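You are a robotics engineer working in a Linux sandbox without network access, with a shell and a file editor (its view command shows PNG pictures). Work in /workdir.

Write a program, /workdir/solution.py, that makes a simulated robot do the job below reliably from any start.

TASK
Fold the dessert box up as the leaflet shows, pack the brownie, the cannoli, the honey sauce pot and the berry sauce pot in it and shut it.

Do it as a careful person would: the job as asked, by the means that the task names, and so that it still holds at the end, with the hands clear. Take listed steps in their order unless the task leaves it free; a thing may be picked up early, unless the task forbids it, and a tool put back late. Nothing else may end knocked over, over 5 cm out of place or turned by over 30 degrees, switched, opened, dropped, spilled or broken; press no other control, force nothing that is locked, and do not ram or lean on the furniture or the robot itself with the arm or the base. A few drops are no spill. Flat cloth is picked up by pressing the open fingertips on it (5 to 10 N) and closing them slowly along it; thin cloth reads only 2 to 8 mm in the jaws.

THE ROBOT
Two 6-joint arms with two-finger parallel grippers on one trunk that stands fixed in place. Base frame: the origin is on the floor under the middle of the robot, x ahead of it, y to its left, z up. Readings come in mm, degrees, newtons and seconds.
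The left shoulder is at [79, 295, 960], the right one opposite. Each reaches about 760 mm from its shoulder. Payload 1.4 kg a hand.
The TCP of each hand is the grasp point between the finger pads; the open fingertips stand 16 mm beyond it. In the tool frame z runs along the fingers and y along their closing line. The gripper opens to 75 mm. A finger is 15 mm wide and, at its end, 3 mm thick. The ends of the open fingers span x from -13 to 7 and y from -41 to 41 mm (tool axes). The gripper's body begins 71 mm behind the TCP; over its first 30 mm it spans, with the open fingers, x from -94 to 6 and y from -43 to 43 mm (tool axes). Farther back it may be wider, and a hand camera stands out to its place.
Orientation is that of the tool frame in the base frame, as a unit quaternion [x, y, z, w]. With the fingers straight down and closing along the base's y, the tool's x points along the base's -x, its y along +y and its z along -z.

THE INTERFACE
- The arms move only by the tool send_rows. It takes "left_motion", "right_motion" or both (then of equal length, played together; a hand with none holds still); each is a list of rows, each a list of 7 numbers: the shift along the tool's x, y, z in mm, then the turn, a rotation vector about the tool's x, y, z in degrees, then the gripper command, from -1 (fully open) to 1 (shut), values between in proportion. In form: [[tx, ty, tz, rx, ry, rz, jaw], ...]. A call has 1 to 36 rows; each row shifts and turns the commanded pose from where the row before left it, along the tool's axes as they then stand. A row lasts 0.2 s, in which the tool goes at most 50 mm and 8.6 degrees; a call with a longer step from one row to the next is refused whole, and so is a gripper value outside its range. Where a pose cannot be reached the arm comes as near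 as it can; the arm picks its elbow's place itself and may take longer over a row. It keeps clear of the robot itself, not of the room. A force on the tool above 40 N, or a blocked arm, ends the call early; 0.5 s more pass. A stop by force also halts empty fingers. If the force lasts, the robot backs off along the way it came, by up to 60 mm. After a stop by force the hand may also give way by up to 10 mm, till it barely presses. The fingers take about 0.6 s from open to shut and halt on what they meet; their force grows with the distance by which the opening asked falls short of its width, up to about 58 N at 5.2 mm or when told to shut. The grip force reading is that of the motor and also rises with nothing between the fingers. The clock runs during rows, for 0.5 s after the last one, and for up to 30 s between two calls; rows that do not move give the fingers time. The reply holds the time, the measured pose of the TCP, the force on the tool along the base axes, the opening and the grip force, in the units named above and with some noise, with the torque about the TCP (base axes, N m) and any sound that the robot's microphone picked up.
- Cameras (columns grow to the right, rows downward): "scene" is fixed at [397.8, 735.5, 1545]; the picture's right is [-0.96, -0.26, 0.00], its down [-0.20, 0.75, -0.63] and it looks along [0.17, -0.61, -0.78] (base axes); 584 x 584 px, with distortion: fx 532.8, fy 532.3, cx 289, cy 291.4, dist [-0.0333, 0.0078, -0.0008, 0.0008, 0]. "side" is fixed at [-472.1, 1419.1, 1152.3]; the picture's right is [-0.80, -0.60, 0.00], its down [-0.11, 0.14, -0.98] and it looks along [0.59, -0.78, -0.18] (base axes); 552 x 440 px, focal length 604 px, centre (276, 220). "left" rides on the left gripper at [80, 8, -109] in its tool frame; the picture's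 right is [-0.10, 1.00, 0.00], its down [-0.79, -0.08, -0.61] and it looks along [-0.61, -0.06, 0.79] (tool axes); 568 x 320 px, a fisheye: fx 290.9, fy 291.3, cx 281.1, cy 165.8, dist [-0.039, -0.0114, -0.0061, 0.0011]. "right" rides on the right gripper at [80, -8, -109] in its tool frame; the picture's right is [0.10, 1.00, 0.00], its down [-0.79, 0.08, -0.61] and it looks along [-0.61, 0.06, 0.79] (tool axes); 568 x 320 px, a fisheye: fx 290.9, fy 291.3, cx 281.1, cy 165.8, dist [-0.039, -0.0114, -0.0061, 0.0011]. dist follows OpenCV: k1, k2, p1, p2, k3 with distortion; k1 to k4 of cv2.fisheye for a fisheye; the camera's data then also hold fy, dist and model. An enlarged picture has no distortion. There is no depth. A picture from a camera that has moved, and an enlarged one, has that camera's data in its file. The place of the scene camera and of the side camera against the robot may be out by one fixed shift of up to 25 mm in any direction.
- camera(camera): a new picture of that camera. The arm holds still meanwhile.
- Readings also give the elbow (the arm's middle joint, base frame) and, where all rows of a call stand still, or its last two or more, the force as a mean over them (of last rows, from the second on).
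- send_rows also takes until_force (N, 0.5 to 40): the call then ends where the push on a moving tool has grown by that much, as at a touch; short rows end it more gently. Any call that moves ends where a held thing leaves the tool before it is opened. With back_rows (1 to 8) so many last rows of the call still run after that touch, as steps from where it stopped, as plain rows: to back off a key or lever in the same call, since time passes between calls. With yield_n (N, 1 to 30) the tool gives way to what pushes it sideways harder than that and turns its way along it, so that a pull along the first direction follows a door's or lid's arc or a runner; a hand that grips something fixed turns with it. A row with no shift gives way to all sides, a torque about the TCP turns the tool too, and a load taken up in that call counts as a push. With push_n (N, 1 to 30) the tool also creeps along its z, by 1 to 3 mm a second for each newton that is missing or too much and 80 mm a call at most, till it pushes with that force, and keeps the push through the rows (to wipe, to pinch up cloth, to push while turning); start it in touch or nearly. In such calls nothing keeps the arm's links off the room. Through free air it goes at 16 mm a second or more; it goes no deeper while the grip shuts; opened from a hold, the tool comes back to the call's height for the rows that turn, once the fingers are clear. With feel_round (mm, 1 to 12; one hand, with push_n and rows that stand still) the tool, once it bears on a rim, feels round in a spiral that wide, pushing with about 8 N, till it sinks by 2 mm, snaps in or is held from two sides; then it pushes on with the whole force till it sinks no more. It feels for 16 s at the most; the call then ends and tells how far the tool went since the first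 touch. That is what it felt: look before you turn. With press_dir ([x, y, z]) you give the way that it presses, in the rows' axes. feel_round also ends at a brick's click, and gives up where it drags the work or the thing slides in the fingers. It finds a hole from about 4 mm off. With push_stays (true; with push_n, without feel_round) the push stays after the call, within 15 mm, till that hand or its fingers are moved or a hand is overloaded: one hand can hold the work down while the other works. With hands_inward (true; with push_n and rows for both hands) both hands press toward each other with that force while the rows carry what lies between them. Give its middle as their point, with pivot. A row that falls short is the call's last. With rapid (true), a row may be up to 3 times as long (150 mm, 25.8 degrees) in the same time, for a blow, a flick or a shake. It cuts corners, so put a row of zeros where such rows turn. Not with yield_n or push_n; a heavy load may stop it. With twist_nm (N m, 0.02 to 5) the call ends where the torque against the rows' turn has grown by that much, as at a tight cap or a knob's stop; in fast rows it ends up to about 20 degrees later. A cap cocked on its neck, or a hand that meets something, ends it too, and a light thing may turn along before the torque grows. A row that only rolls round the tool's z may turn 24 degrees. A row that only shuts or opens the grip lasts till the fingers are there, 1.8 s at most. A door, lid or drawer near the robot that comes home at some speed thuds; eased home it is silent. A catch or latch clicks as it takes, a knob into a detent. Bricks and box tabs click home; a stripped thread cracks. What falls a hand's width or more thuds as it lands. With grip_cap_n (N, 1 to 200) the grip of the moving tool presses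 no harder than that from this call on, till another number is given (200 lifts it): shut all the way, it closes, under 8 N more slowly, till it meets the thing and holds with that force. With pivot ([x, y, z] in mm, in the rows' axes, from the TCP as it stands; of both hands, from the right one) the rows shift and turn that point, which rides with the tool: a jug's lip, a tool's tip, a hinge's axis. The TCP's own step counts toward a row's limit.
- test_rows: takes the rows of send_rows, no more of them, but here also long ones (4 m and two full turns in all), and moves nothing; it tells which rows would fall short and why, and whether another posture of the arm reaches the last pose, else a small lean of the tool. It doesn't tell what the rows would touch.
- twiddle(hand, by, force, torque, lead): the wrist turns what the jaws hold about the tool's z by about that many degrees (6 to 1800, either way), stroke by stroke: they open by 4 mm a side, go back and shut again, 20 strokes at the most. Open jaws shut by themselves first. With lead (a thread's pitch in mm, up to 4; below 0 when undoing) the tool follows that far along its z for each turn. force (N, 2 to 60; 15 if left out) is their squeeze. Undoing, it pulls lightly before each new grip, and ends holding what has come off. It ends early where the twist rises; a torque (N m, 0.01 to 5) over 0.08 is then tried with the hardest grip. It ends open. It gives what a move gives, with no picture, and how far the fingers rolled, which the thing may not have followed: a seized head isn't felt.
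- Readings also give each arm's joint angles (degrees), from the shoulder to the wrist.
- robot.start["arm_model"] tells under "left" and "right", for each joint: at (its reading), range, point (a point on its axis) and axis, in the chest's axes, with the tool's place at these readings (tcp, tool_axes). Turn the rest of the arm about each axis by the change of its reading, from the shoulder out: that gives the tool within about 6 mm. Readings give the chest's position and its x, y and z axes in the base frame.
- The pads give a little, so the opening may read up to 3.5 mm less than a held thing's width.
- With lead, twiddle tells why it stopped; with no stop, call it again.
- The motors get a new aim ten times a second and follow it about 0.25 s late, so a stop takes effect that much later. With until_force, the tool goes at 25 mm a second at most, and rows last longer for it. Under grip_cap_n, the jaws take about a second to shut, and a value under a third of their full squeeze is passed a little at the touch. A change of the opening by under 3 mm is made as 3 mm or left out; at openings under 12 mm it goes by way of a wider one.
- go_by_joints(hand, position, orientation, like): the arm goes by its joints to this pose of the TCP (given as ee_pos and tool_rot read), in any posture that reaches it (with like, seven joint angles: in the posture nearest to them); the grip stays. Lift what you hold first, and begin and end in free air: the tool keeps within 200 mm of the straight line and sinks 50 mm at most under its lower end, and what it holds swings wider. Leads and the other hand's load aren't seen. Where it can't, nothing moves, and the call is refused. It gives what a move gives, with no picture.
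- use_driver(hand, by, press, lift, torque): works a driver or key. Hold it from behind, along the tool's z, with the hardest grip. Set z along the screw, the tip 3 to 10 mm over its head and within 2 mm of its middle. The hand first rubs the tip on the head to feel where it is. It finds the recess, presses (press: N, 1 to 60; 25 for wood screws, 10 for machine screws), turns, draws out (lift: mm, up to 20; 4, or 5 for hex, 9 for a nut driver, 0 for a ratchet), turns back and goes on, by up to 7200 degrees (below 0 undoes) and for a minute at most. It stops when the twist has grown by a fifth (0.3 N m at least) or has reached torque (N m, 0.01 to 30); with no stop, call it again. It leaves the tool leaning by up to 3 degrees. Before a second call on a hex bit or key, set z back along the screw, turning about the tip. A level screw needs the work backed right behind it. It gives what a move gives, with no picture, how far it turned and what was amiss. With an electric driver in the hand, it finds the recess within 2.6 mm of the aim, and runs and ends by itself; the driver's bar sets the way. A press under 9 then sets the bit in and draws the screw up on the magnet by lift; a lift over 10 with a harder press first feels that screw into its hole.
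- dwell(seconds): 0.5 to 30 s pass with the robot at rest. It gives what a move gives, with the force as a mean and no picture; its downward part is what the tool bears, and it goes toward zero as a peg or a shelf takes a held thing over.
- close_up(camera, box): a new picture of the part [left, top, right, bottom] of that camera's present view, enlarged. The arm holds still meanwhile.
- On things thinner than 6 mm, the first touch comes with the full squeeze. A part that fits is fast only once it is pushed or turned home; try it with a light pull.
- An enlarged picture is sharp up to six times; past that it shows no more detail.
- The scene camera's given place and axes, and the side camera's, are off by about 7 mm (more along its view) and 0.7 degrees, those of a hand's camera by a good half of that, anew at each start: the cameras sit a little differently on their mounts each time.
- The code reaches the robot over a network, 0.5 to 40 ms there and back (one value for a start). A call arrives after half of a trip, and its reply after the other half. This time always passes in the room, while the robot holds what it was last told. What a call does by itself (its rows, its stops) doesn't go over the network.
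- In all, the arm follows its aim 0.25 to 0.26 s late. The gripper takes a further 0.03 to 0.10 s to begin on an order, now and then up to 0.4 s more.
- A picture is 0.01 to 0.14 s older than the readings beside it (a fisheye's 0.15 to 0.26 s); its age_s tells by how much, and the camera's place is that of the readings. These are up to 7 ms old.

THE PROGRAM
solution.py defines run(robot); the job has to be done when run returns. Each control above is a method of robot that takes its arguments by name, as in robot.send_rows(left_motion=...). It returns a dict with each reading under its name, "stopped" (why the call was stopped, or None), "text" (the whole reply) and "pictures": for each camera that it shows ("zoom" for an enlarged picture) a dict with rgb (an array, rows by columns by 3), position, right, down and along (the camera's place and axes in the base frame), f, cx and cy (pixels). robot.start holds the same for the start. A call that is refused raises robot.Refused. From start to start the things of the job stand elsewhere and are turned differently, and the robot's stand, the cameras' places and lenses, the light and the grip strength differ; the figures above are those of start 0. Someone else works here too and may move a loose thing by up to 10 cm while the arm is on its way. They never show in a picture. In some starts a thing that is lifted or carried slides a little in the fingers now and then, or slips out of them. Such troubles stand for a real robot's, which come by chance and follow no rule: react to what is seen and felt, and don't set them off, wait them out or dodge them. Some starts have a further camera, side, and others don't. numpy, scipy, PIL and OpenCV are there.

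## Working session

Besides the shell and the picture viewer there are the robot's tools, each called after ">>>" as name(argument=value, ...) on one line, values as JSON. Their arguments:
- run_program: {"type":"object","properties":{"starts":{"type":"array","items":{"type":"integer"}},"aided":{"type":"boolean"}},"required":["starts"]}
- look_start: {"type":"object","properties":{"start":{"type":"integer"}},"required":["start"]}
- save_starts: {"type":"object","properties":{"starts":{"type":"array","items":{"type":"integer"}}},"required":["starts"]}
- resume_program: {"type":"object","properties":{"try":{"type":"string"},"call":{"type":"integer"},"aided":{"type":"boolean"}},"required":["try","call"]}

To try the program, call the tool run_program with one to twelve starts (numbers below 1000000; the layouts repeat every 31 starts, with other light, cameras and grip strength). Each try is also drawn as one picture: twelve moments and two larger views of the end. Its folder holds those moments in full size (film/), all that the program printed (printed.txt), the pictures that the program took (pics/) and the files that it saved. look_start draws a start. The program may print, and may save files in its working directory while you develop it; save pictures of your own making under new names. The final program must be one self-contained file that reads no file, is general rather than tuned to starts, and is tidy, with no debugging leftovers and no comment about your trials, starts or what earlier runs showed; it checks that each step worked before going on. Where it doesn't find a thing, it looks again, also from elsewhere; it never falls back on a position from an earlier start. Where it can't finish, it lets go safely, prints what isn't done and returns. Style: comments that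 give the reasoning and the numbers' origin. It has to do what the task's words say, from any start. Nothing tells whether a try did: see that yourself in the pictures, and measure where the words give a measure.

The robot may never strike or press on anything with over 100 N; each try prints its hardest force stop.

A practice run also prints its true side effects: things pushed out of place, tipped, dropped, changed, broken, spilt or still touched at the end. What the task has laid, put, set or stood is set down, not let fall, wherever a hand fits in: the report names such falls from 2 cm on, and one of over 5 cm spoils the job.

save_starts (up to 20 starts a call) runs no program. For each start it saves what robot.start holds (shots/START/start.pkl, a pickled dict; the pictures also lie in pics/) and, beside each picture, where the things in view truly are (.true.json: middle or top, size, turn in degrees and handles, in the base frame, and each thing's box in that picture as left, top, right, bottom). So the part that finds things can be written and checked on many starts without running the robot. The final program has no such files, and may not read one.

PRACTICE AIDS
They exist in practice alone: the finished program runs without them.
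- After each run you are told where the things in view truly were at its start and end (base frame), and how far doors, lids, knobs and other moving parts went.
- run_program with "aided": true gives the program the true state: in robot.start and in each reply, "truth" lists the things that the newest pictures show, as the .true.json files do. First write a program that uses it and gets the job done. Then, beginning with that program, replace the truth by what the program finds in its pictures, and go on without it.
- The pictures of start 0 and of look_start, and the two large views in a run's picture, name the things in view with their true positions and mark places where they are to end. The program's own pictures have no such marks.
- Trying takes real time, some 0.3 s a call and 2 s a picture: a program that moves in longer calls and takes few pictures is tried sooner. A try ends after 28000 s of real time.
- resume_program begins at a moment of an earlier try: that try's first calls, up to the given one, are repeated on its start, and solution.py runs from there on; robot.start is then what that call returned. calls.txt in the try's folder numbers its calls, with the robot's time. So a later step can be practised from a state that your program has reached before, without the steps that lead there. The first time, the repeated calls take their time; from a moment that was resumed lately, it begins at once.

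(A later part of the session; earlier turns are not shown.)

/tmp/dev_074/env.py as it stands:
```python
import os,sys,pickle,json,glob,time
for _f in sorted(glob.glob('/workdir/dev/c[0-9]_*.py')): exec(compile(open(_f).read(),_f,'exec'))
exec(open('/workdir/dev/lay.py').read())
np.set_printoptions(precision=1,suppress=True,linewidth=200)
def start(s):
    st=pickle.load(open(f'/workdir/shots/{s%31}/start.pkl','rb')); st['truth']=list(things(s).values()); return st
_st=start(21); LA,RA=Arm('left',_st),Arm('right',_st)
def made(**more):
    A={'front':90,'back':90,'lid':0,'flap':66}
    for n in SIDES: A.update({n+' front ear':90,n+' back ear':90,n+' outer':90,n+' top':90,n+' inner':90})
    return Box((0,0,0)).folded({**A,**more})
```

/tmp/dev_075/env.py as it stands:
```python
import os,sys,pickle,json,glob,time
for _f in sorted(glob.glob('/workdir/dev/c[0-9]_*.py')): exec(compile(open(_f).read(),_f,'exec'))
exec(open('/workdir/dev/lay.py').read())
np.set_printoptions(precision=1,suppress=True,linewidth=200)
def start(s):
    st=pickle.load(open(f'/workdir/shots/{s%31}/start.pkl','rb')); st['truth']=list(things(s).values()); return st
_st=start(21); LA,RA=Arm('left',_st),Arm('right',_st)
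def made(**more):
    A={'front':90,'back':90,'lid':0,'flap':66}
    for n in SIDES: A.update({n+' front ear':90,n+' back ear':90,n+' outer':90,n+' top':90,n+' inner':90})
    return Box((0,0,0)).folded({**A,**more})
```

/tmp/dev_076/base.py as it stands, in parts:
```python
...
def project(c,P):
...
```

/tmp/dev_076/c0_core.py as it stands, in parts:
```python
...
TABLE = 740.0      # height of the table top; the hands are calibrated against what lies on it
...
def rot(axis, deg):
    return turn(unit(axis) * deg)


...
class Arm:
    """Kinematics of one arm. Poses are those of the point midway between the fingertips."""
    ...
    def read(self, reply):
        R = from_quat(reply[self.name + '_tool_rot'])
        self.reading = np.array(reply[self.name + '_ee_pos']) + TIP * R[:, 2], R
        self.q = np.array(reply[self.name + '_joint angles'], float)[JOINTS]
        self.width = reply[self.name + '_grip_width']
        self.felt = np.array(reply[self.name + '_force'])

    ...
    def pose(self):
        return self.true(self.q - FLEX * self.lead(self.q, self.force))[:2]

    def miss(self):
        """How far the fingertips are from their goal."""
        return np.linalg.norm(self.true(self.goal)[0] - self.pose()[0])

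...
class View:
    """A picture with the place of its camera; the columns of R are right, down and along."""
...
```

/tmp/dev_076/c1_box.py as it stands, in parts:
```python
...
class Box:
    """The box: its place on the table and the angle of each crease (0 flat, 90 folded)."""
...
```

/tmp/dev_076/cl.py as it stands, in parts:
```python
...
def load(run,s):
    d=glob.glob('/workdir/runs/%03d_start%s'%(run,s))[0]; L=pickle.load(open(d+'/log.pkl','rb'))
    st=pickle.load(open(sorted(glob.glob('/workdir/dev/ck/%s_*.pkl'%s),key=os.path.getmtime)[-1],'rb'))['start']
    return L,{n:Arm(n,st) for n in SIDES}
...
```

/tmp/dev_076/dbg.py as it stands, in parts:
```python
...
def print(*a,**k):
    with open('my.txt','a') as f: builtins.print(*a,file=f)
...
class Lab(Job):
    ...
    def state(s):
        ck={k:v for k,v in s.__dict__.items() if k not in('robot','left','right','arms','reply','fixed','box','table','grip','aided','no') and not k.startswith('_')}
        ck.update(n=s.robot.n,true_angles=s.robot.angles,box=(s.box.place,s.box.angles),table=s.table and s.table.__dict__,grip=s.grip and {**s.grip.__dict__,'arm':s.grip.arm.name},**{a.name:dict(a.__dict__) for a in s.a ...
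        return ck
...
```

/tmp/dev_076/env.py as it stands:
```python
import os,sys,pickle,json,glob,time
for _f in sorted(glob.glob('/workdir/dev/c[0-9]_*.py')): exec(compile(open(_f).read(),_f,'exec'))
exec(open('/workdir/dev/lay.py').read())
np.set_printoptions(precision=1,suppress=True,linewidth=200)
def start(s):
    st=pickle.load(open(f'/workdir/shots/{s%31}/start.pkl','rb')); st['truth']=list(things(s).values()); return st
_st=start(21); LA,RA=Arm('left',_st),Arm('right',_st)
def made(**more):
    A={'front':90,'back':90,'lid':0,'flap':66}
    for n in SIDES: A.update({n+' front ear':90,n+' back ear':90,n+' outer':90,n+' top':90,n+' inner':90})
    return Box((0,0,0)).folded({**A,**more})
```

```bash
cd /workdir; cat runs/076_start140/printed.txt | tail -30 | cut -c1-250; cat > /tmp/lg2.py <<'E'
exec(open('/workdir/dev/env.py').read())
import pickle,glob
np.set_printoptions(precision=0,suppress=True,linewidth=220)
for s in (128,138,135,140,142,146,126,132,134,137,139,144):
    log=pickle.load(open(f'/workdir/runs/076_start{s}/log.pkl','rb')); st=pickle.load(open(f'/workdir/runs/076_start{s}/state.pkl','rb'))
    arm=Arm('left',st['start'])
    L=[e for e in log if any(w[0]=='shut_lid' for w in e['where'])]
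    prev=L[0]['n']; out=[]
    for i,e in enumerate(L):
        if e['n']-prev>4: break
        prev=e['n']; last=e
    after=[x for x in log if x['n']>prev+1]
    after=after[0]['believed'] if after else st['box'][0]
    for e in L:
        if e['where'][0][1] not in (2433,2435) or e['n']>prev: continue
        r=e['r']; arm.read(r); arm.goal,arm.force,arm.gap,arm.errors=e['arms']['left']
        o=np.array([*e['believed'][:2],TABLE]); R=rot(Z,e['believed'][2])
        p,Rt=arm.pose(); tips=sorted([(p+k*37.5*Rt[:,1]-o)@R for k in (1,-1)],key=lambda v:-v[0])
        out.append('far %s near %s miss %.0f'%(tips[0],tips[1],arm.miss()))
    print(s,*out,sep=' | ')
    print('      wares',{k[:5]:((np.array(v[0])[:2]-np.array(last['believed'][:2]))@rot(Z,last['believed'][2])[:2,:2],round(v[1])) if np.abs(v[0][0])>200 else v for k,v in last['bwares'].items()} if 0 else st.get('packed'))
print()
for f in sorted(glob.glob('/workdir/runs/*/log.pkl')):
    if '076_' in f: continue
    try: log=pickle.load(open(f,'rb'))
    except Exception as ex: continue
    L=[e for e in log if any(w[0]=='shut_lid' for w in e['where']) and e.get('angles',{}).get('lid',0)>60]
    if L: print(f.split('/')[-2],' '.join('%.0f/%.0f(%.0f,%.0f)'%(e['angles']['lid'],e['angles'].get('flap',0),-e['arms']['left'][1][2],e['r']['left_force'][2]) for e in L[:14]), 'w',L[-1]['angles'].get('left wing'),L[-1]['angles'].get('right wing'))
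E
python3 /tmp/lg2.py 2>&1 | cut -c1-300; sed -n 1,60p dev/c4_wares.py; grep -n "MOST_LEAD\s*=\|^STIFF\|^FLEX\|^SLACK" dev/c0_core.py
```

```text
128 | far [-8.  4. 76.] near [-82.   4.  66.] miss 7 | far [-6.  3. 72.] near [-79.   3.  58.] miss 7
      wares {'honey sauce pot', 'berry sauce pot', 'brownie', 'cannoli'}
138 | far [-5.  6. 77.] near [-79.   7.  65.] miss 9 | far [-3.  5. 75.] near [-76.   5.  59.] miss 11
      wares {'honey sauce pot', 'berry sauce pot', 'brownie', 'cannoli'}
135 | far [-0.  7. 77.] near [-74.   6.  64.] miss 12 | far [-0.  5. 76.] near [-73.   4.  59.] miss 13
      wares {'honey sauce pot', 'berry sauce pot', 'brownie', 'cannoli'}
140 | far [-6. 10. 75.] near [-80.   9.  65.] miss 12 | far [-4.  9. 72.] near [-77.   7.  58.] miss 11
      wares {'honey sauce pot', 'berry sauce pot', 'brownie', 'cannoli'}
142 | far [10.  9. 82.] near [-64.   7.  67.] miss 21 | far [ 7.  8. 81.] near [-66.   5.  65.] miss 23
      wares {'honey sauce pot', 'berry sauce pot', 'brownie', 'cannoli'}
146 | far [-11.   7.  69.] near [-86.   7.  60.] miss 14 | far [-11.   8.  62.] near [-85.   8.  49.] miss 10
      wares {'brownie', 'berry sauce pot', 'honey sauce pot', 'cannoli'}
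126 | far [-13.   9.  66.] near [-87.   8.  58.] miss 17 | far [-13.   7.  66.] near [-87.   5.  54.] miss 7
      wares {'honey sauce pot', 'berry sauce pot', 'brownie', 'cannoli'}
132 | far [-14.   9.  65.] near [-89.   8.  57.] miss 18 | far [-14.   7.  62.] near [-88.   6.  51.] miss 9
      wares {'brownie', 'berry sauce pot', 'honey sauce pot', 'cannoli'}
134 | far [-16.   7.  66.] near [-90.   7.  58.] miss 17 | far [-16.   5.  64.] near [-90.   5.  52.] miss 8
      wares {'honey sauce pot', 'berry sauce pot', 'brownie', 'cannoli'}
137 | far [-19.  12.  68.] near [-94.  11.  60.] miss 20 | far [-21.  11.  63.] near [-95.  11.  52.] miss 15
      wares {'honey sauce pot', 'berry sauce pot', 'brownie', 'cannoli'}
139 | far [-17.  10.  65.] near [-91.   9.  58.] miss 19 | far [-17.  10.  64.] near [-92.   8.  53.] miss 12
      wares {'brownie', 'berry sauce pot', 'honey sauce pot', 'cannoli'}
144 | far [-12.   9.  67.] near [-87.   8.  59.] miss 16 | far [-13.   8.  64.] near [-87.   6.  53.] miss 8
      wares {'honey sauce pot', 'berry sauce pot', 'brownie', 'cannoli'}

Traceback (most recent call last):
  File "/tmp/lg2.py", line 27, in <module>
    L=[e for e in log if any(w[0]=='shut_lid' for w in e['where']) and e.get('angles',{}).get('lid',0)>60]
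                                                       ~^^^^^^^^^
KeyError: 'where'


# ---------------------------------------------------------------- the things to pack

BOARD = 12      # height of the board that the things stand on
# Length, width and height; the jaws' gap and squeeze (soft food dents from 7 N); the place in the box,
# clear of where the wings and the tuck flap come down; and the likeness that other things do not reach.
Ware = namedtuple('Ware', 'length width height gap squeeze slot likeness')
WARES = {'brownie': Ware(50, 46, 20, 70, 4, (30, 36), 0.45),
         'cannoli': Ware(86, 27, 22, 46, 4, (32, -36), 0.62),
         'honey sauce pot': Ware(44, 44, 21, 70, 6, (-29, 35), 0.72),
         'berry sauce pot': Ware(44, 44, 21, 70, 6, (-29, -35), 0.6)}


def ware_balls(name, foot, heading):
    ware = WARES[name]
    half = (ware.length - ware.width) / 2 * rot(Z, heading)[:, 0]
    return np.array([(*foot + 11 * Z + k * half, ware.width / 2) for k in (-1, 0, 1)])


def clasp(foot, heading, tilt, lean, gap):
    """The fingers on both sides of a thing, their tips 5 to 8 mm above what it stands on. They
    are tilted towards `heading`, across which they close, and lean to the left of it."""
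    R = rot(Z, heading) @ rot(X, lean) @ leaning(0, tilt)
    return foot + (11.5 if lean else 13) * Z + 6.5 * R[:, 2], R, gap, NO_FORCE


def pack_path(box, name, tilt, gap, turned):
    """In over the front wall and down to the thing's place. The hand's body is 100 mm deep, so it
    is tilted to stay off the lid; `turned` to the left, it reaches farther. The cannoli comes down
    midway between the brownie and the wall."""
    x, y = WARES[name].slot
    if name == 'cannoli':
        way = [(0, y - 5, 74), (22, y - 5, 34), (x, y - 5, 9), (x, y, 0)]
        return [clasp(box(np.add(p, CARD * Z)), box.place[2] + 90, tilt, -20, gap) for p in way]
    x += turned / 5 * (x < 0)       # which swings a finger towards the front wall
    way = ([(-5, 74, 36), (20, 34, 36), (x, 9, 36), (x, 0, 36)] if x > 0 else
           [(x + 4, 74, 26), (x + 2, 40, 21), (x, 9, 17), (x, 0, 17)])
    return [clasp(box([x, y, CARD + z]), box.place[2] + turned, tilt, 0, gap) for x, z, tilt in way]


def ramp(value, low, high):
    return np.clip((value - low) / (high - low), 0, 1)


def ware_colours(name, colour, parting):
    """How well each spot of a map suits this thing (0 to 1), and how well the ground round it: the
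    brown board or the table. Colours count against the board's, which takes out the camera's cast.
    The pots' lids may glare nearly white; the brownie differs from the board only by its sugar."""
    level = np.log(colour + 5, dtype=np.float32)
    warm = parting - tint(colour)
    board = (warm > 0.4) & (warm < 1.3) & (np.abs(level @ [0.5, -1, 0.5] - 0.03) < 0.13) & (colour[..., 1] > 25)
    around = cv2.blur(np.dstack([level, np.ones_like(level[..., 0])]) * board[..., None], (81, 81))
    red, green, blue = np.moveaxis(level - around[..., :3] / (around[..., 3:] + 1e-6), -1, 0)
    purple = (red + blue) / 2 - green
    if name == 'brownie':
        grain = np.sqrt(np.abs(cv2.cornerMinEigenVal(cv2.GaussianBlur(colour[..., 1], (0, 0), 0.8), 5)))
        suits = ramp(grain / np.percentile(np.r_[grain[board], 99], 35), 1.8, 3.5) * ramp(warm, 0.15, 0.3) * ramp(-np.abs(purple), -0.2, -0.1)
        suits *= ramp(-green, -0.6, -0.4) * ramp(green, -0.9, -0.6) * ramp(blue - green, -0.2, -0.08)
    elif name == 'berry sauce pot':
108:SLACK = np.array([0.3, 1.6, 0.95, 1.2, 0.95, 1.0])
110:STIFF = np.array([80, 80, 80, 10, 10, 10.0])
111:MOST_LEAD = 135, 17.5   # mm, degrees; from 150 and 20 on, the robot takes the arm for blocked
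113:FLEX = 0.1      # the links give by this share more, which the motors' readings do not show
```

```bash
cd /workdir; cat > /tmp/sheet.py <<'E'
import cv2, numpy as np, glob, re
def cell(f,t,w=420,h=330):
    im=cv2.imread(f); s=min(w/im.shape[1],h/im.shape[0]); im=cv2.resize(im,None,fx=s,fy=s,interpolation=cv2.INTER_AREA if s<1 else cv2.INTER_CUBIC)
    im=np.pad(im,((0,h-im.shape[0]),(0,w-im.shape[1]),(0,0))); cv2.putText(im,t,(5,20),0,0.6,(0,255,255),2); return im
c=[]
for s,n in ((128,'727_left'),(135,'704_right'),(135,'708_left'),(140,'666_right'),(140,'670_left'),(140,'680_zoom')):
    c.append(cell(f'runs/076_start{s}/pics/{n}.png',f'{s} {n}',852,480))
cv2.imwrite('/tmp/s.png',np.vstack([np.hstack(c[i:i+2]) for i in (0,2,4)]))
E
python3 /tmp/sheet.py; for s in 128 138 135 140 142 146 126 132 134 137 139 144; do echo == $s; grep -n -A40 "# packing the berry" runs/076_start$s/my.txt | grep -B40 "# lowering" | cut -c1-150 | grep -v "^--" | head -20; ls runs/076_start$s/pics | grep -E "(left|right).png" | tail -9 | tr '\n' ' '; echo; done | head -230; sed -n 1,60p dev/c1_box.py
```

```text
== 128
83:# packing the berry sauce pot t907
84-   spot 60 berry right 0.96  [338. -82. 752.] 
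85-   spot 61 berry right 0.95  [338. -83. 752.] 
86-  62 attempt (355,173,31) off(0,-1,0)     call 533 t943
87-# the left wing t943
88-  site (410,150,22) 13/26 n4
89-  64 arrange (401,155,23) off(-8,5,2)    
90-  65 attempt (404,150,24) off(3,-4,1)  lw=99 h1   call 567 t991
91-# the right wing t991
92-  site (420,150,-11) 17/32 n4
93-  66 release (405,150,25) off(1,0,1)    
94-  68 arrange (419,153,-9) off(0,4,1)    
95-  69 attempt (416,153,-11) off(-3,0,-2)  rw=101 h1   call 605 t1048
96-# lowering the lid t1048
510_right.png 512_right.png 527_right.png 529_right.png 555_right.png 557_right.png 616_left.png 655_right.png 727_left.png 
== 138
66:# packing the berry sauce pot t828
67-   spot 51 berry right 0.64  [ 636. -179.  752.] 
68-   spot 52 berry right 0.68  [ 638. -179.  752.] 
69-  53 attempt (432,68,9) off(12,4,-2)     call 457 t865
70-# the left wing t865
71-  55 arrange (431,70,9) off(-1,2,0)    
72-  56 attempt (429,67,10) off(-2,-3,1)  lw=101 rw=5 h1   call 487 t906
73-# the right wing t906
74-  57 release (431,68,11) off(1,1,0)    
75-  59 arrange (430,68,11) off(1,1,1)    
76-  60 attempt (430,70,11) off(0,2,0)  rw=100 h1   call 522 t960
77-# lowering the lid t960
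409_right.png 432_right.png 434_right.png 455_right.png 457_right.png 478_right.png 480_right.png 532_left.png 568_right.png 
== 135
57:# packing the berry sauce pot t685
58-   spot 45 berry right 0.89  [ 523. -135.  752.] 
59-   spot 46 berry right 0.91  [ 524. -134.  752.] 
60-  47 attempt (432,88,2) off(0,0,0)     call 417 t722
61-# the left wing t722
62-  site (410,70,10) 17/76 n4
63-  49 arrange (407,75,10) off(-3,5,0)    
64-  50 attempt (403,70,12) off(-3,-5,2)  lw=101    call 444 t764
65-# the right wing t764
66-  51 release (404,69,12) off(1,0,0)    
67-  53 arrange (403,71,13) off(-1,2,1)  h1  
68-  54 attempt (403,70,13) off(0,-1,0)  rw=96   lead5 call 478 t815
69-# lowering the lid t815
384_right.png 386_right.png 413_right.png 415_right.png 440_right.png 442_right.png 509_right.png 704_right.png 708_left.png 
== 140
56:# packing the berry sauce pot t718
57-   spot 45 berry right 0.92  [ 589. -282.  752.] 
58-   spot 46 berry right 0.88  [ 590. -282.  752.] 
59-  47 attempt (421,63,12) off(0,0,0)     call 451 t756
60-# the left wing t756
61-  49 arrange (420,67,13) off(0,4,0)    
62-  50 attempt (418,66,15) off(-3,-1,2)  lw=98 h1   call 482 t798
63-# the right wing t798
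64-  site (420,130,-11) 17/76 n2
65-  51 release (422,69,16) off(5,3,1)    
66-  53 arrange (415,126,-11) off(-5,-3,-1)    
67-  54 attempt (414,128,-12) off(-1,2,-1)  rw=99    call 519 t850
68-# lowering the lid t850
411_right.png 414_right.png 443_right.png 445_right.png 473_right.png 475_right.png 528_left.png 666_right.png 670_left.png 
== 142
64:# packing the berry sauce pot t729
65-   spot 46 berry right 0.89  [ 552. -318.  752.] 
66-   spot 47 berry right 0.88  [ 553. -319.  752.] 
67-  48 attempt (431,66,0) off(0,0,0)     call 442 t765
68-# the left wing t765
69-  50 arrange (431,70,0) off(0,4,0)    
70-  51 attempt (427,69,2) off(-5,-1,1)  lw=103    call 468 t803
71-# the right wing t803
72-  52 release (431,72,1) off(4,3,0)    
73-  54 arrange (430,72,2) off(3,3,0)    
74-  55 attempt (430,73,2) off(0,1,0)  rw=98 h1   call 505 t855
75-# lowering the lid t855
389_right.png 391_right.png 417_right.png 419_right.png 445_right.png 447_right.png 467_right.png 469_right.png 554_right.png 
== 146
72:# packing the berry sauce pot t882
73-   spot 52 berry right 0.95  [425. -72. 752.] 
74-   spot 53 berry right 0.94  [423. -72. 752.] 
75-  54 attempt (411,154,47) off(-3,-7,4)     call 485 t916
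76-# the left wing t916
77-  site (440,190,28) 19/40 n6
78-  56 arrange (439,194,29) off(-1,5,1)    
79-  57 attempt (438,187,30) off(-1,-7,1)  lw=99    call 514 t960
80-# the right wing t960
81-  site (420,170,-5) 17/30 n4
82-  58 release (441,190,30) off(3,2,1)    
83-  60 arrange (421,176,-4) off(1,7,1)    
84-  61 attempt (418,176,-5) off(-2,0,-1)  rw=99 h1   call 551 t1015
85-# lowering the lid t1015
417_right.png 440_right.png 442_right.png 472_right.png 474_right.png 504_right.png 506_right.png 597_right.png 657_left.png 
== 126
75:# packing the berry sauce pot t773
76-   spot 52 berry right 0.94  [ 326. -179.  752.] 
77-   spot 53 berry right 0.94  [ 325. -179.  752.] 
78-  54 attempt (402,65,13) off(0,0,0)     call 461 t804
79-# the left wing t804
80-  56 arrange (401,68,14) off(-1,3,0)    
81-  57 attempt (401,68,16) off(0,0,2)  lw=98 h1   call 494 t847
82-# the right wing t847
83-  58 release (406,71,16) off(6,3,0)  rw=-7   
84-  60 arrange (408,71,17) off(8,3,1)    
85-  [fold_wing -inf]
86-trying again: no posture keeps clear
87-  61 attempt (406,71,16) off(-2,0,-1)  rw=2 h1   call 516 t874
88-  62 attempt (406,73,16) off(0,1,0)  rw=101 h1   call 539 t909
89-# lowering the lid t909
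462_right.png 464_right.png 491_right.png 493_right.png 544_left.png 566_right.png 590_right.png 638_right.png 642_left.png 
== 132
57:# packing the berry sauce pot t684
58-   spot 44 berry right 0.93  [ 268. -231.  752.] 
59-   spot 45 berry right 0.91  [ 268. -231.  752.] 
60-  46 attempt (396,47,21) off(0,0,0)     call 415 t715
61-# the left wing t715
62-  48 arrange (395,47,21) off(0,0,0)    
63-  49 attempt (394,46,23) off(-1,-1,2)  lw=100    call 442 t755
64-# the right wing t755
65-  site (420,110,-5) 17/152 n2
66-  50 release (398,48,24) off(4,2,1)    
67-  52 arrange (417,109,-4) off(-2,0,0)    
68-  53 attempt (416,108,-6) off(-2,-1,-2)  rw=101 h1   call 480 t809
69-# lowering the lid t809
391_right.png 393_right.png 418_right.png 420_right.png 440_right.png 442_right.png 527_right.png 575_right.png 579_left.png 
== 134
58:# packing the berry sauce pot t707
59-   spot 43 berry right 0.93  [ 265. -239.  752.] 
60-   spot 44 berry right 0.93  [ 265. -239.  752.] 
61-  45 attempt (393,48,12) off(0,0,0)     call 438 t741
62-# the left wing t741
63-  47 arrange (392,48,12) off(-1,0,1)    
64-  48 attempt (390,47,13) off(-2,-1,1)  lw=101   lead3 call 466 t781
65-# the right wing t781
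66-  49 release (392,47,14) off(2,1,0)    
67-  51 arrange (391,48,14) off(1,1,1)    
68-  52 attempt (392,49,14) off(1,1,0)  rw=107    call 502 t834
69-# lowering the lid t834
322_left.png 387_right.png 389_right.png 415_right.png 417_right.png 439_right.png 441_right.png 466_right.png 468_right.png 
== 137
89:# packing the berry sauce pot t831
90-   spot 59 berry right 0.95  [ 355. -201.  752.] 
91-   spot 60 berry right 0.92  [ 352. -202.  752.] 
92-  61 attempt (413,68,2) off(1,-1,0)     call 496 t869
93-# the left wing t869
94-  63 arrange (413,71,2) off(0,3,1)    
95-  64 attempt (409,71,5) off(-4,0,3)  lw=101 h1   call 527 t913
96-# the right wing t913
97-  65 release (409,72,5) off(0,0,0)    
98-  67 arrange (405,72,5) off(-3,0,0)    
99-  68 attempt (405,72,5) off(0,0,0)  rw=96 h2  lead2 call 567 t969
100-# lowering the lid t969
490_right.png 493_right.png 495_right.png 518_right.png 521_right.png 577_left.png 614_right.png 618_right.png 667_left.png 
== 139
53:# packing the berry sauce pot t675
54-   spot 43 berry right 0.94  [ 321. -199.  752.] 
55-   spot 44 berry right 0.01 NO [ 289. -190.  752.] 
56-trying again: the berry sauce pot is not where it was
57-  45 attempt (426,72,3) off(0,0,0)     call 390 t684
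58-   spot 46 berry scene 0.94  [ 373. -257.  752.] 
59-   spot 47 berry right 0.96  [ 372. -256.  752.] 
60-   spot 48 berry right 0.88  [ 372. -257.  752.] 
61-  49 attempt (426,72,3) off(0,0,0)     call 413 t716
62-# the left wing t716
63-  51 arrange (425,73,4) off(0,2,0)    
64-  52 attempt (422,74,5) off(-3,1,2)  lw=100    call 439 t754
65-# the right wing t754
66-  53 release (426,74,6) off(4,0,0)    
67-  55 arrange (423,75,6) off(1,0,1)    
68-  56 attempt (424,76,7) off(1,1,0)  rw=100 h1   call 475 t806
69-# lowering the lid t806
382_right.png 408_right.png 410_right.png 433_right.png 435_right.png 443_right.png 445_right.png 524_right.png 570_right.png 
== 144
58:# packing the berry sauce pot t736
59-   spot 44 berry right 0.93  [ 434. -230.  752.] 
60-   spot 45 berry right 0.90  [ 433. -230.  752.] 
61-  46 attempt (413,91,32) off(0,0,0)     call 426 t769
62-# the left wing t769
63-  48 arrange (412,93,32) off(-1,2,0)    
64-  49 attempt (412,90,34) off(0,-3,1)  lw=100 h1   call 457 t811
65-# the right wing t811
66-  site (420,110,-5) 17/46 n2
67-  50 release (414,92,34) off(2,2,0)    
68-  52 arrange (417,110,-4) off(-3,1,0)    
69-  !! 486 fold_wing the left forearm leant on something, up to 5 N
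70-  53 attempt (416,110,-5) off(-1,0,-1)  rw=99 h1   call 494 t865
71-# lowering the lid t865
373_right.png 395_right.png 397_right.png 423_right.png 425_right.png 449_right.png 451_right.png 503_left.png 541_right.png 


# ---------------------------------------------------------------- the box

# Box frame: origin on the table under the middle of the floor, x towards the lid, y to the left.
# All measures of the blank are taken from enlarged pictures of it.

def mirrored(half):
    return half + [(x, -y) for x, y in half[::-1]]


# Each panel: its parent, a point of its crease, the way it lies from there, its outline when flat.
PANELS = {'floor': (None, None, None, mirrored([(-64, 103), (64, 103)])),
          'front': ('floor', (-64, 0), -X, mirrored([(-129.5, 100), (-64, 100)])),
          'back': ('floor', (64, 0), X, mirrored([(64, 100), (128, 100)])),
          'lid': ('back', (128, 0), X, mirrored([(128, 92.5), (254, 92.5)])),
          'flap': ('lid', (254, 0), X, mirrored([(254, 88), (292, 88), (308, 81.3), (314.8, 65.3)]))}
for name, s in SIDES.items():
    ear = [(68, 100), (70.3, 160.8), (112.4, 160.8), (126.5, 135.6), (127.7, 100)]
    for key, parent, crease, outline in (
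            ('front ear', 'front', 100, [(-x, y) for x, y in ear]), ('back ear', 'back', 100, ear),
            ('outer', 'floor', 103, [(-66, 103), (-66, 168), (66, 168), (66, 103)]),
            ('top', name + ' outer', 168, [(-62, 168), (-62, 175), (62, 175), (62, 168)]),
            ('inner', name + ' top', 175, [(-61.4, 175), (-59.4, 239.4), (59.4, 239.4), (61.4, 175)]),
            ('wing', 'lid', 92, [(133, 92), (139.6, 111.9), (151.5, 125.7), (185.1, 148), (226.7, 148), (249, 92)])):
        PANELS[name + ' ' + key] = parent, (0, s * crease), s * Y, [(x, s * y) for x, y in outline]
UPPER = ['lid', 'flap', 'left wing', 'right wing']


def edge_points(line, step):
    """Evenly spread points along a line of corners, and the direction to the left of it at each."""
    points, normals = [], []
    for a, b in zip(np.array(line[:-1], float), np.array(line[1:], float)):
        n, t = max(1, int(np.linalg.norm(b - a) / step)), unit(b - a)
        points += [(*a + (b - a) * (i + 0.5) / n, CARD / 2) for i in range(n)]
        normals += [(-t[1], t[0], 0)] * n
    return np.array(points), np.array(normals)


EDGES = {name: edge_points(outline + outline[:1], 10) for name, (*_, outline) in PANELS.items()}


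class Box:
    """The box: its place on the table and the angle of each crease (0 flat, 90 folded)."""

    def __init__(self, place, angles=None):
        self.place = np.array(place, float)     # x, y, yaw
        self.p, self.R = np.array([*place[:2], TABLE]), rot(Z, place[2])
        self.angles = dict(angles or dict.fromkeys(PANELS, 0.0))
        self.frames = {'floor': (self.R, self.p)}

    def __call__(self, points):
        return np.asarray(points, float) @ self.R.T + self.p

    def local(self, points):
        return (np.asarray(points, float) - self.p) @ self.R

    def at(self, place):
        return Box(place, self.angles)
```

View /tmp/s.png

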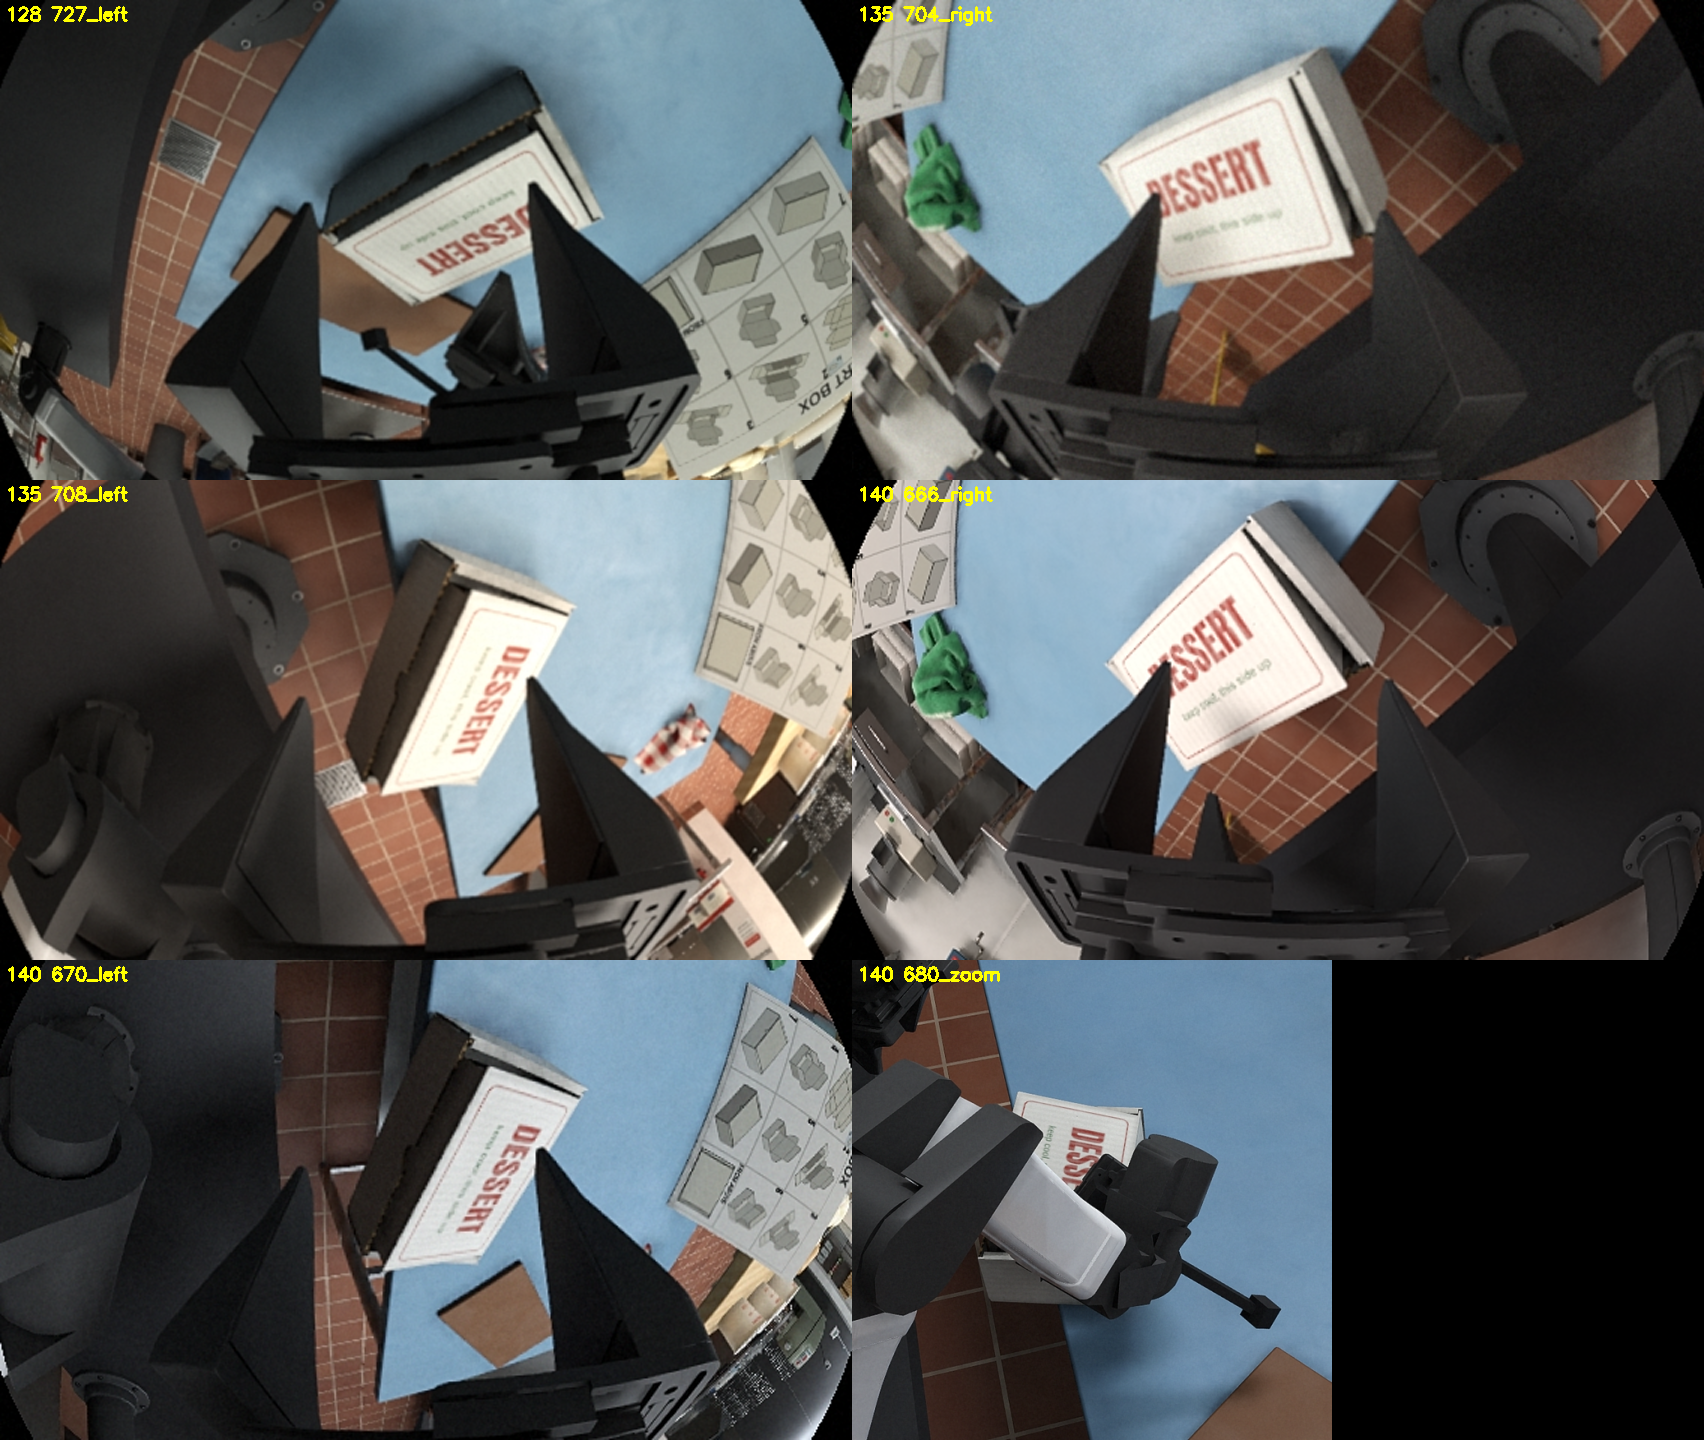

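```bash
cd /workdir; cat dev/ds.py | head -50; cat > /tmp/rect.py <<'E'
exec(open('/workdir/dev/env.py').read())
import pickle,glob,re
def views(d):
    out=[]
    for v in d['views']:
        o=View.__new__(View); o.__dict__.update({k:x for k,x in v.items() if k!='png'}); o.rgb=cv2.imdecode(v['png'],1); out.append(o)
    return out
rows=[]
for s in (128,138,135,140,142,146,126,132,134,137,139,144):
    txt=open(f'/workdir/runs/076_start{s}/my.txt').read()
    part=txt[txt.index('# packing the berry'):txt.index('# shutting')]
    ns=[int(x) for x in re.findall(r'^\s+(\d+) (?:attempt|arrange|release)',part,re.M)]
    lo=int(re.findall(r'^\s+(\d+) attempt',txt[:txt.index('# the left wing')],re.M)[-1])
    cells=[]
    for n in range(lo,ns[-1]+1):
        d=pickle.load(open(f'/workdir/runs/076_start{s}/see{n:03d}.pkl','rb'))
        if d['kind']!='sense': continue
        box=Box(*d['got'])
        for v in views(d):
            if v.name=='side': continue
            if v.name=='scene' and n not in(lo,) and not (n in ns[-3:-1]): continue
            gx,gy=np.mgrid[80:-80:-0.8,115:-115:-0.8]
            P=box(np.dstack([gx,gy,0*gx+20])); px=v.project(P).astype(np.float32)
            im=cv2.remap(v.rgb,px[...,0],px[...,1],cv2.INTER_LINEAR)[...,::-1].copy()
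            im=np.uint8(255*(im/255.)**0.7)
            for y in (80,-80): cv2.line(im,(int((115-y)/.8),0),(int((115-y)/.8),200),(0,255,0),1)
            cv2.line(im,(0,int(140/.8)),(290,int(140/.8)),(0,255,0),1)
            cv2.putText(im,f'{s} {n} {v.name}',(2,12),0,0.45,(0,255,255),1); cells.append(im)
    cells=(cells[:1]+cells[1:][-5:]); cells+=[cells[0]*0]*(6-len(cells)); rows.append(np.hstack(cells))
cv2.imwrite('/tmp/a.png',np.vstack(rows[:5])); cv2.imwrite('/tmp/b.png',np.vstack(rows[5:]))
E
python3 /tmp/rect.py
```

```text
"""dataset helpers"""
exec(open('/workdir/dev/env.py').read())
SHORT={'front':'F','back':'B','lid':'lid','flap':'tk'}
for n in SIDES: SHORT.update({n+' '+v:n[0]+k for k,v in dict(fe='front ear',be='back ear',O='outer',T='top',I='inner',w='wing').items()})
def files(run,s='*'): return sorted(glob.glob('/workdir/runs/%03d_start%s/see*.pkl'%(run,s)))
class Rec:
    def __init__(s,f):
        d=pickle.load(open(f,'rb')); s.__dict__.update(d); s.f=f; s.tag=f.split('/')[-2][:3]+'/'+f.split('start')[1].replace('/see',':')[:-4]; st=d['state']; s.arms={}
        for n in SIDES: a=Arm.__new__(Arm); a.__dict__.update(st[n]); s.arms[n]=a
        s.prior=Box(*st['box']); s.views=[]
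        for v in d['views']:
            w=View.__new__(View); w.__dict__.update(v); w.rgb=cv2.imdecode(v['png'],1); w.smooth=cv2.GaussianBlur(w.rgb.astype(np.float32),(0,0),0.7)
            if w.name in SIDES: w.arm=s.arms[w.name]
            s.views.append(w)
        if s.kind=='sense': s.true=Box(*d['true'])
def draw(view,box,col=(255,0,0),im=None,k=1):
    im=cv2.resize(view.rgb,None,fx=k,fy=k,interpolation=cv2.INTER_CUBIC) if im is None else im
    for n in PANELS:
        px=view.project(box.on(n,EDGES[n][0]))
        for p in px[view.inside(px)]: cv2.circle(im,tuple(np.int32((p+.5)*k)),1,col,-1)
    return im
def sheet(ims,name='/tmp/m.png',cols=3,w=500):
    ims=[cv2.resize(i,(w,int(w*i.shape[0]/i.shape[1])),interpolation=cv2.INTER_AREA) for i in ims]; rows=[]
    for i in range(0,len(ims),cols):
        r=ims[i:i+cols]; H=max(x.shape[0] for x in r); r=[np.pad(x,((0,H-x.shape[0]),(0,0),(0,0))) for x in r]; r+=[np.zeros_like(r[0])]*(cols-len(r)); rows.append(np.hstack(r))
    cv2.imwrite(name,np.vstack(rows)[:,:,::-1])
```

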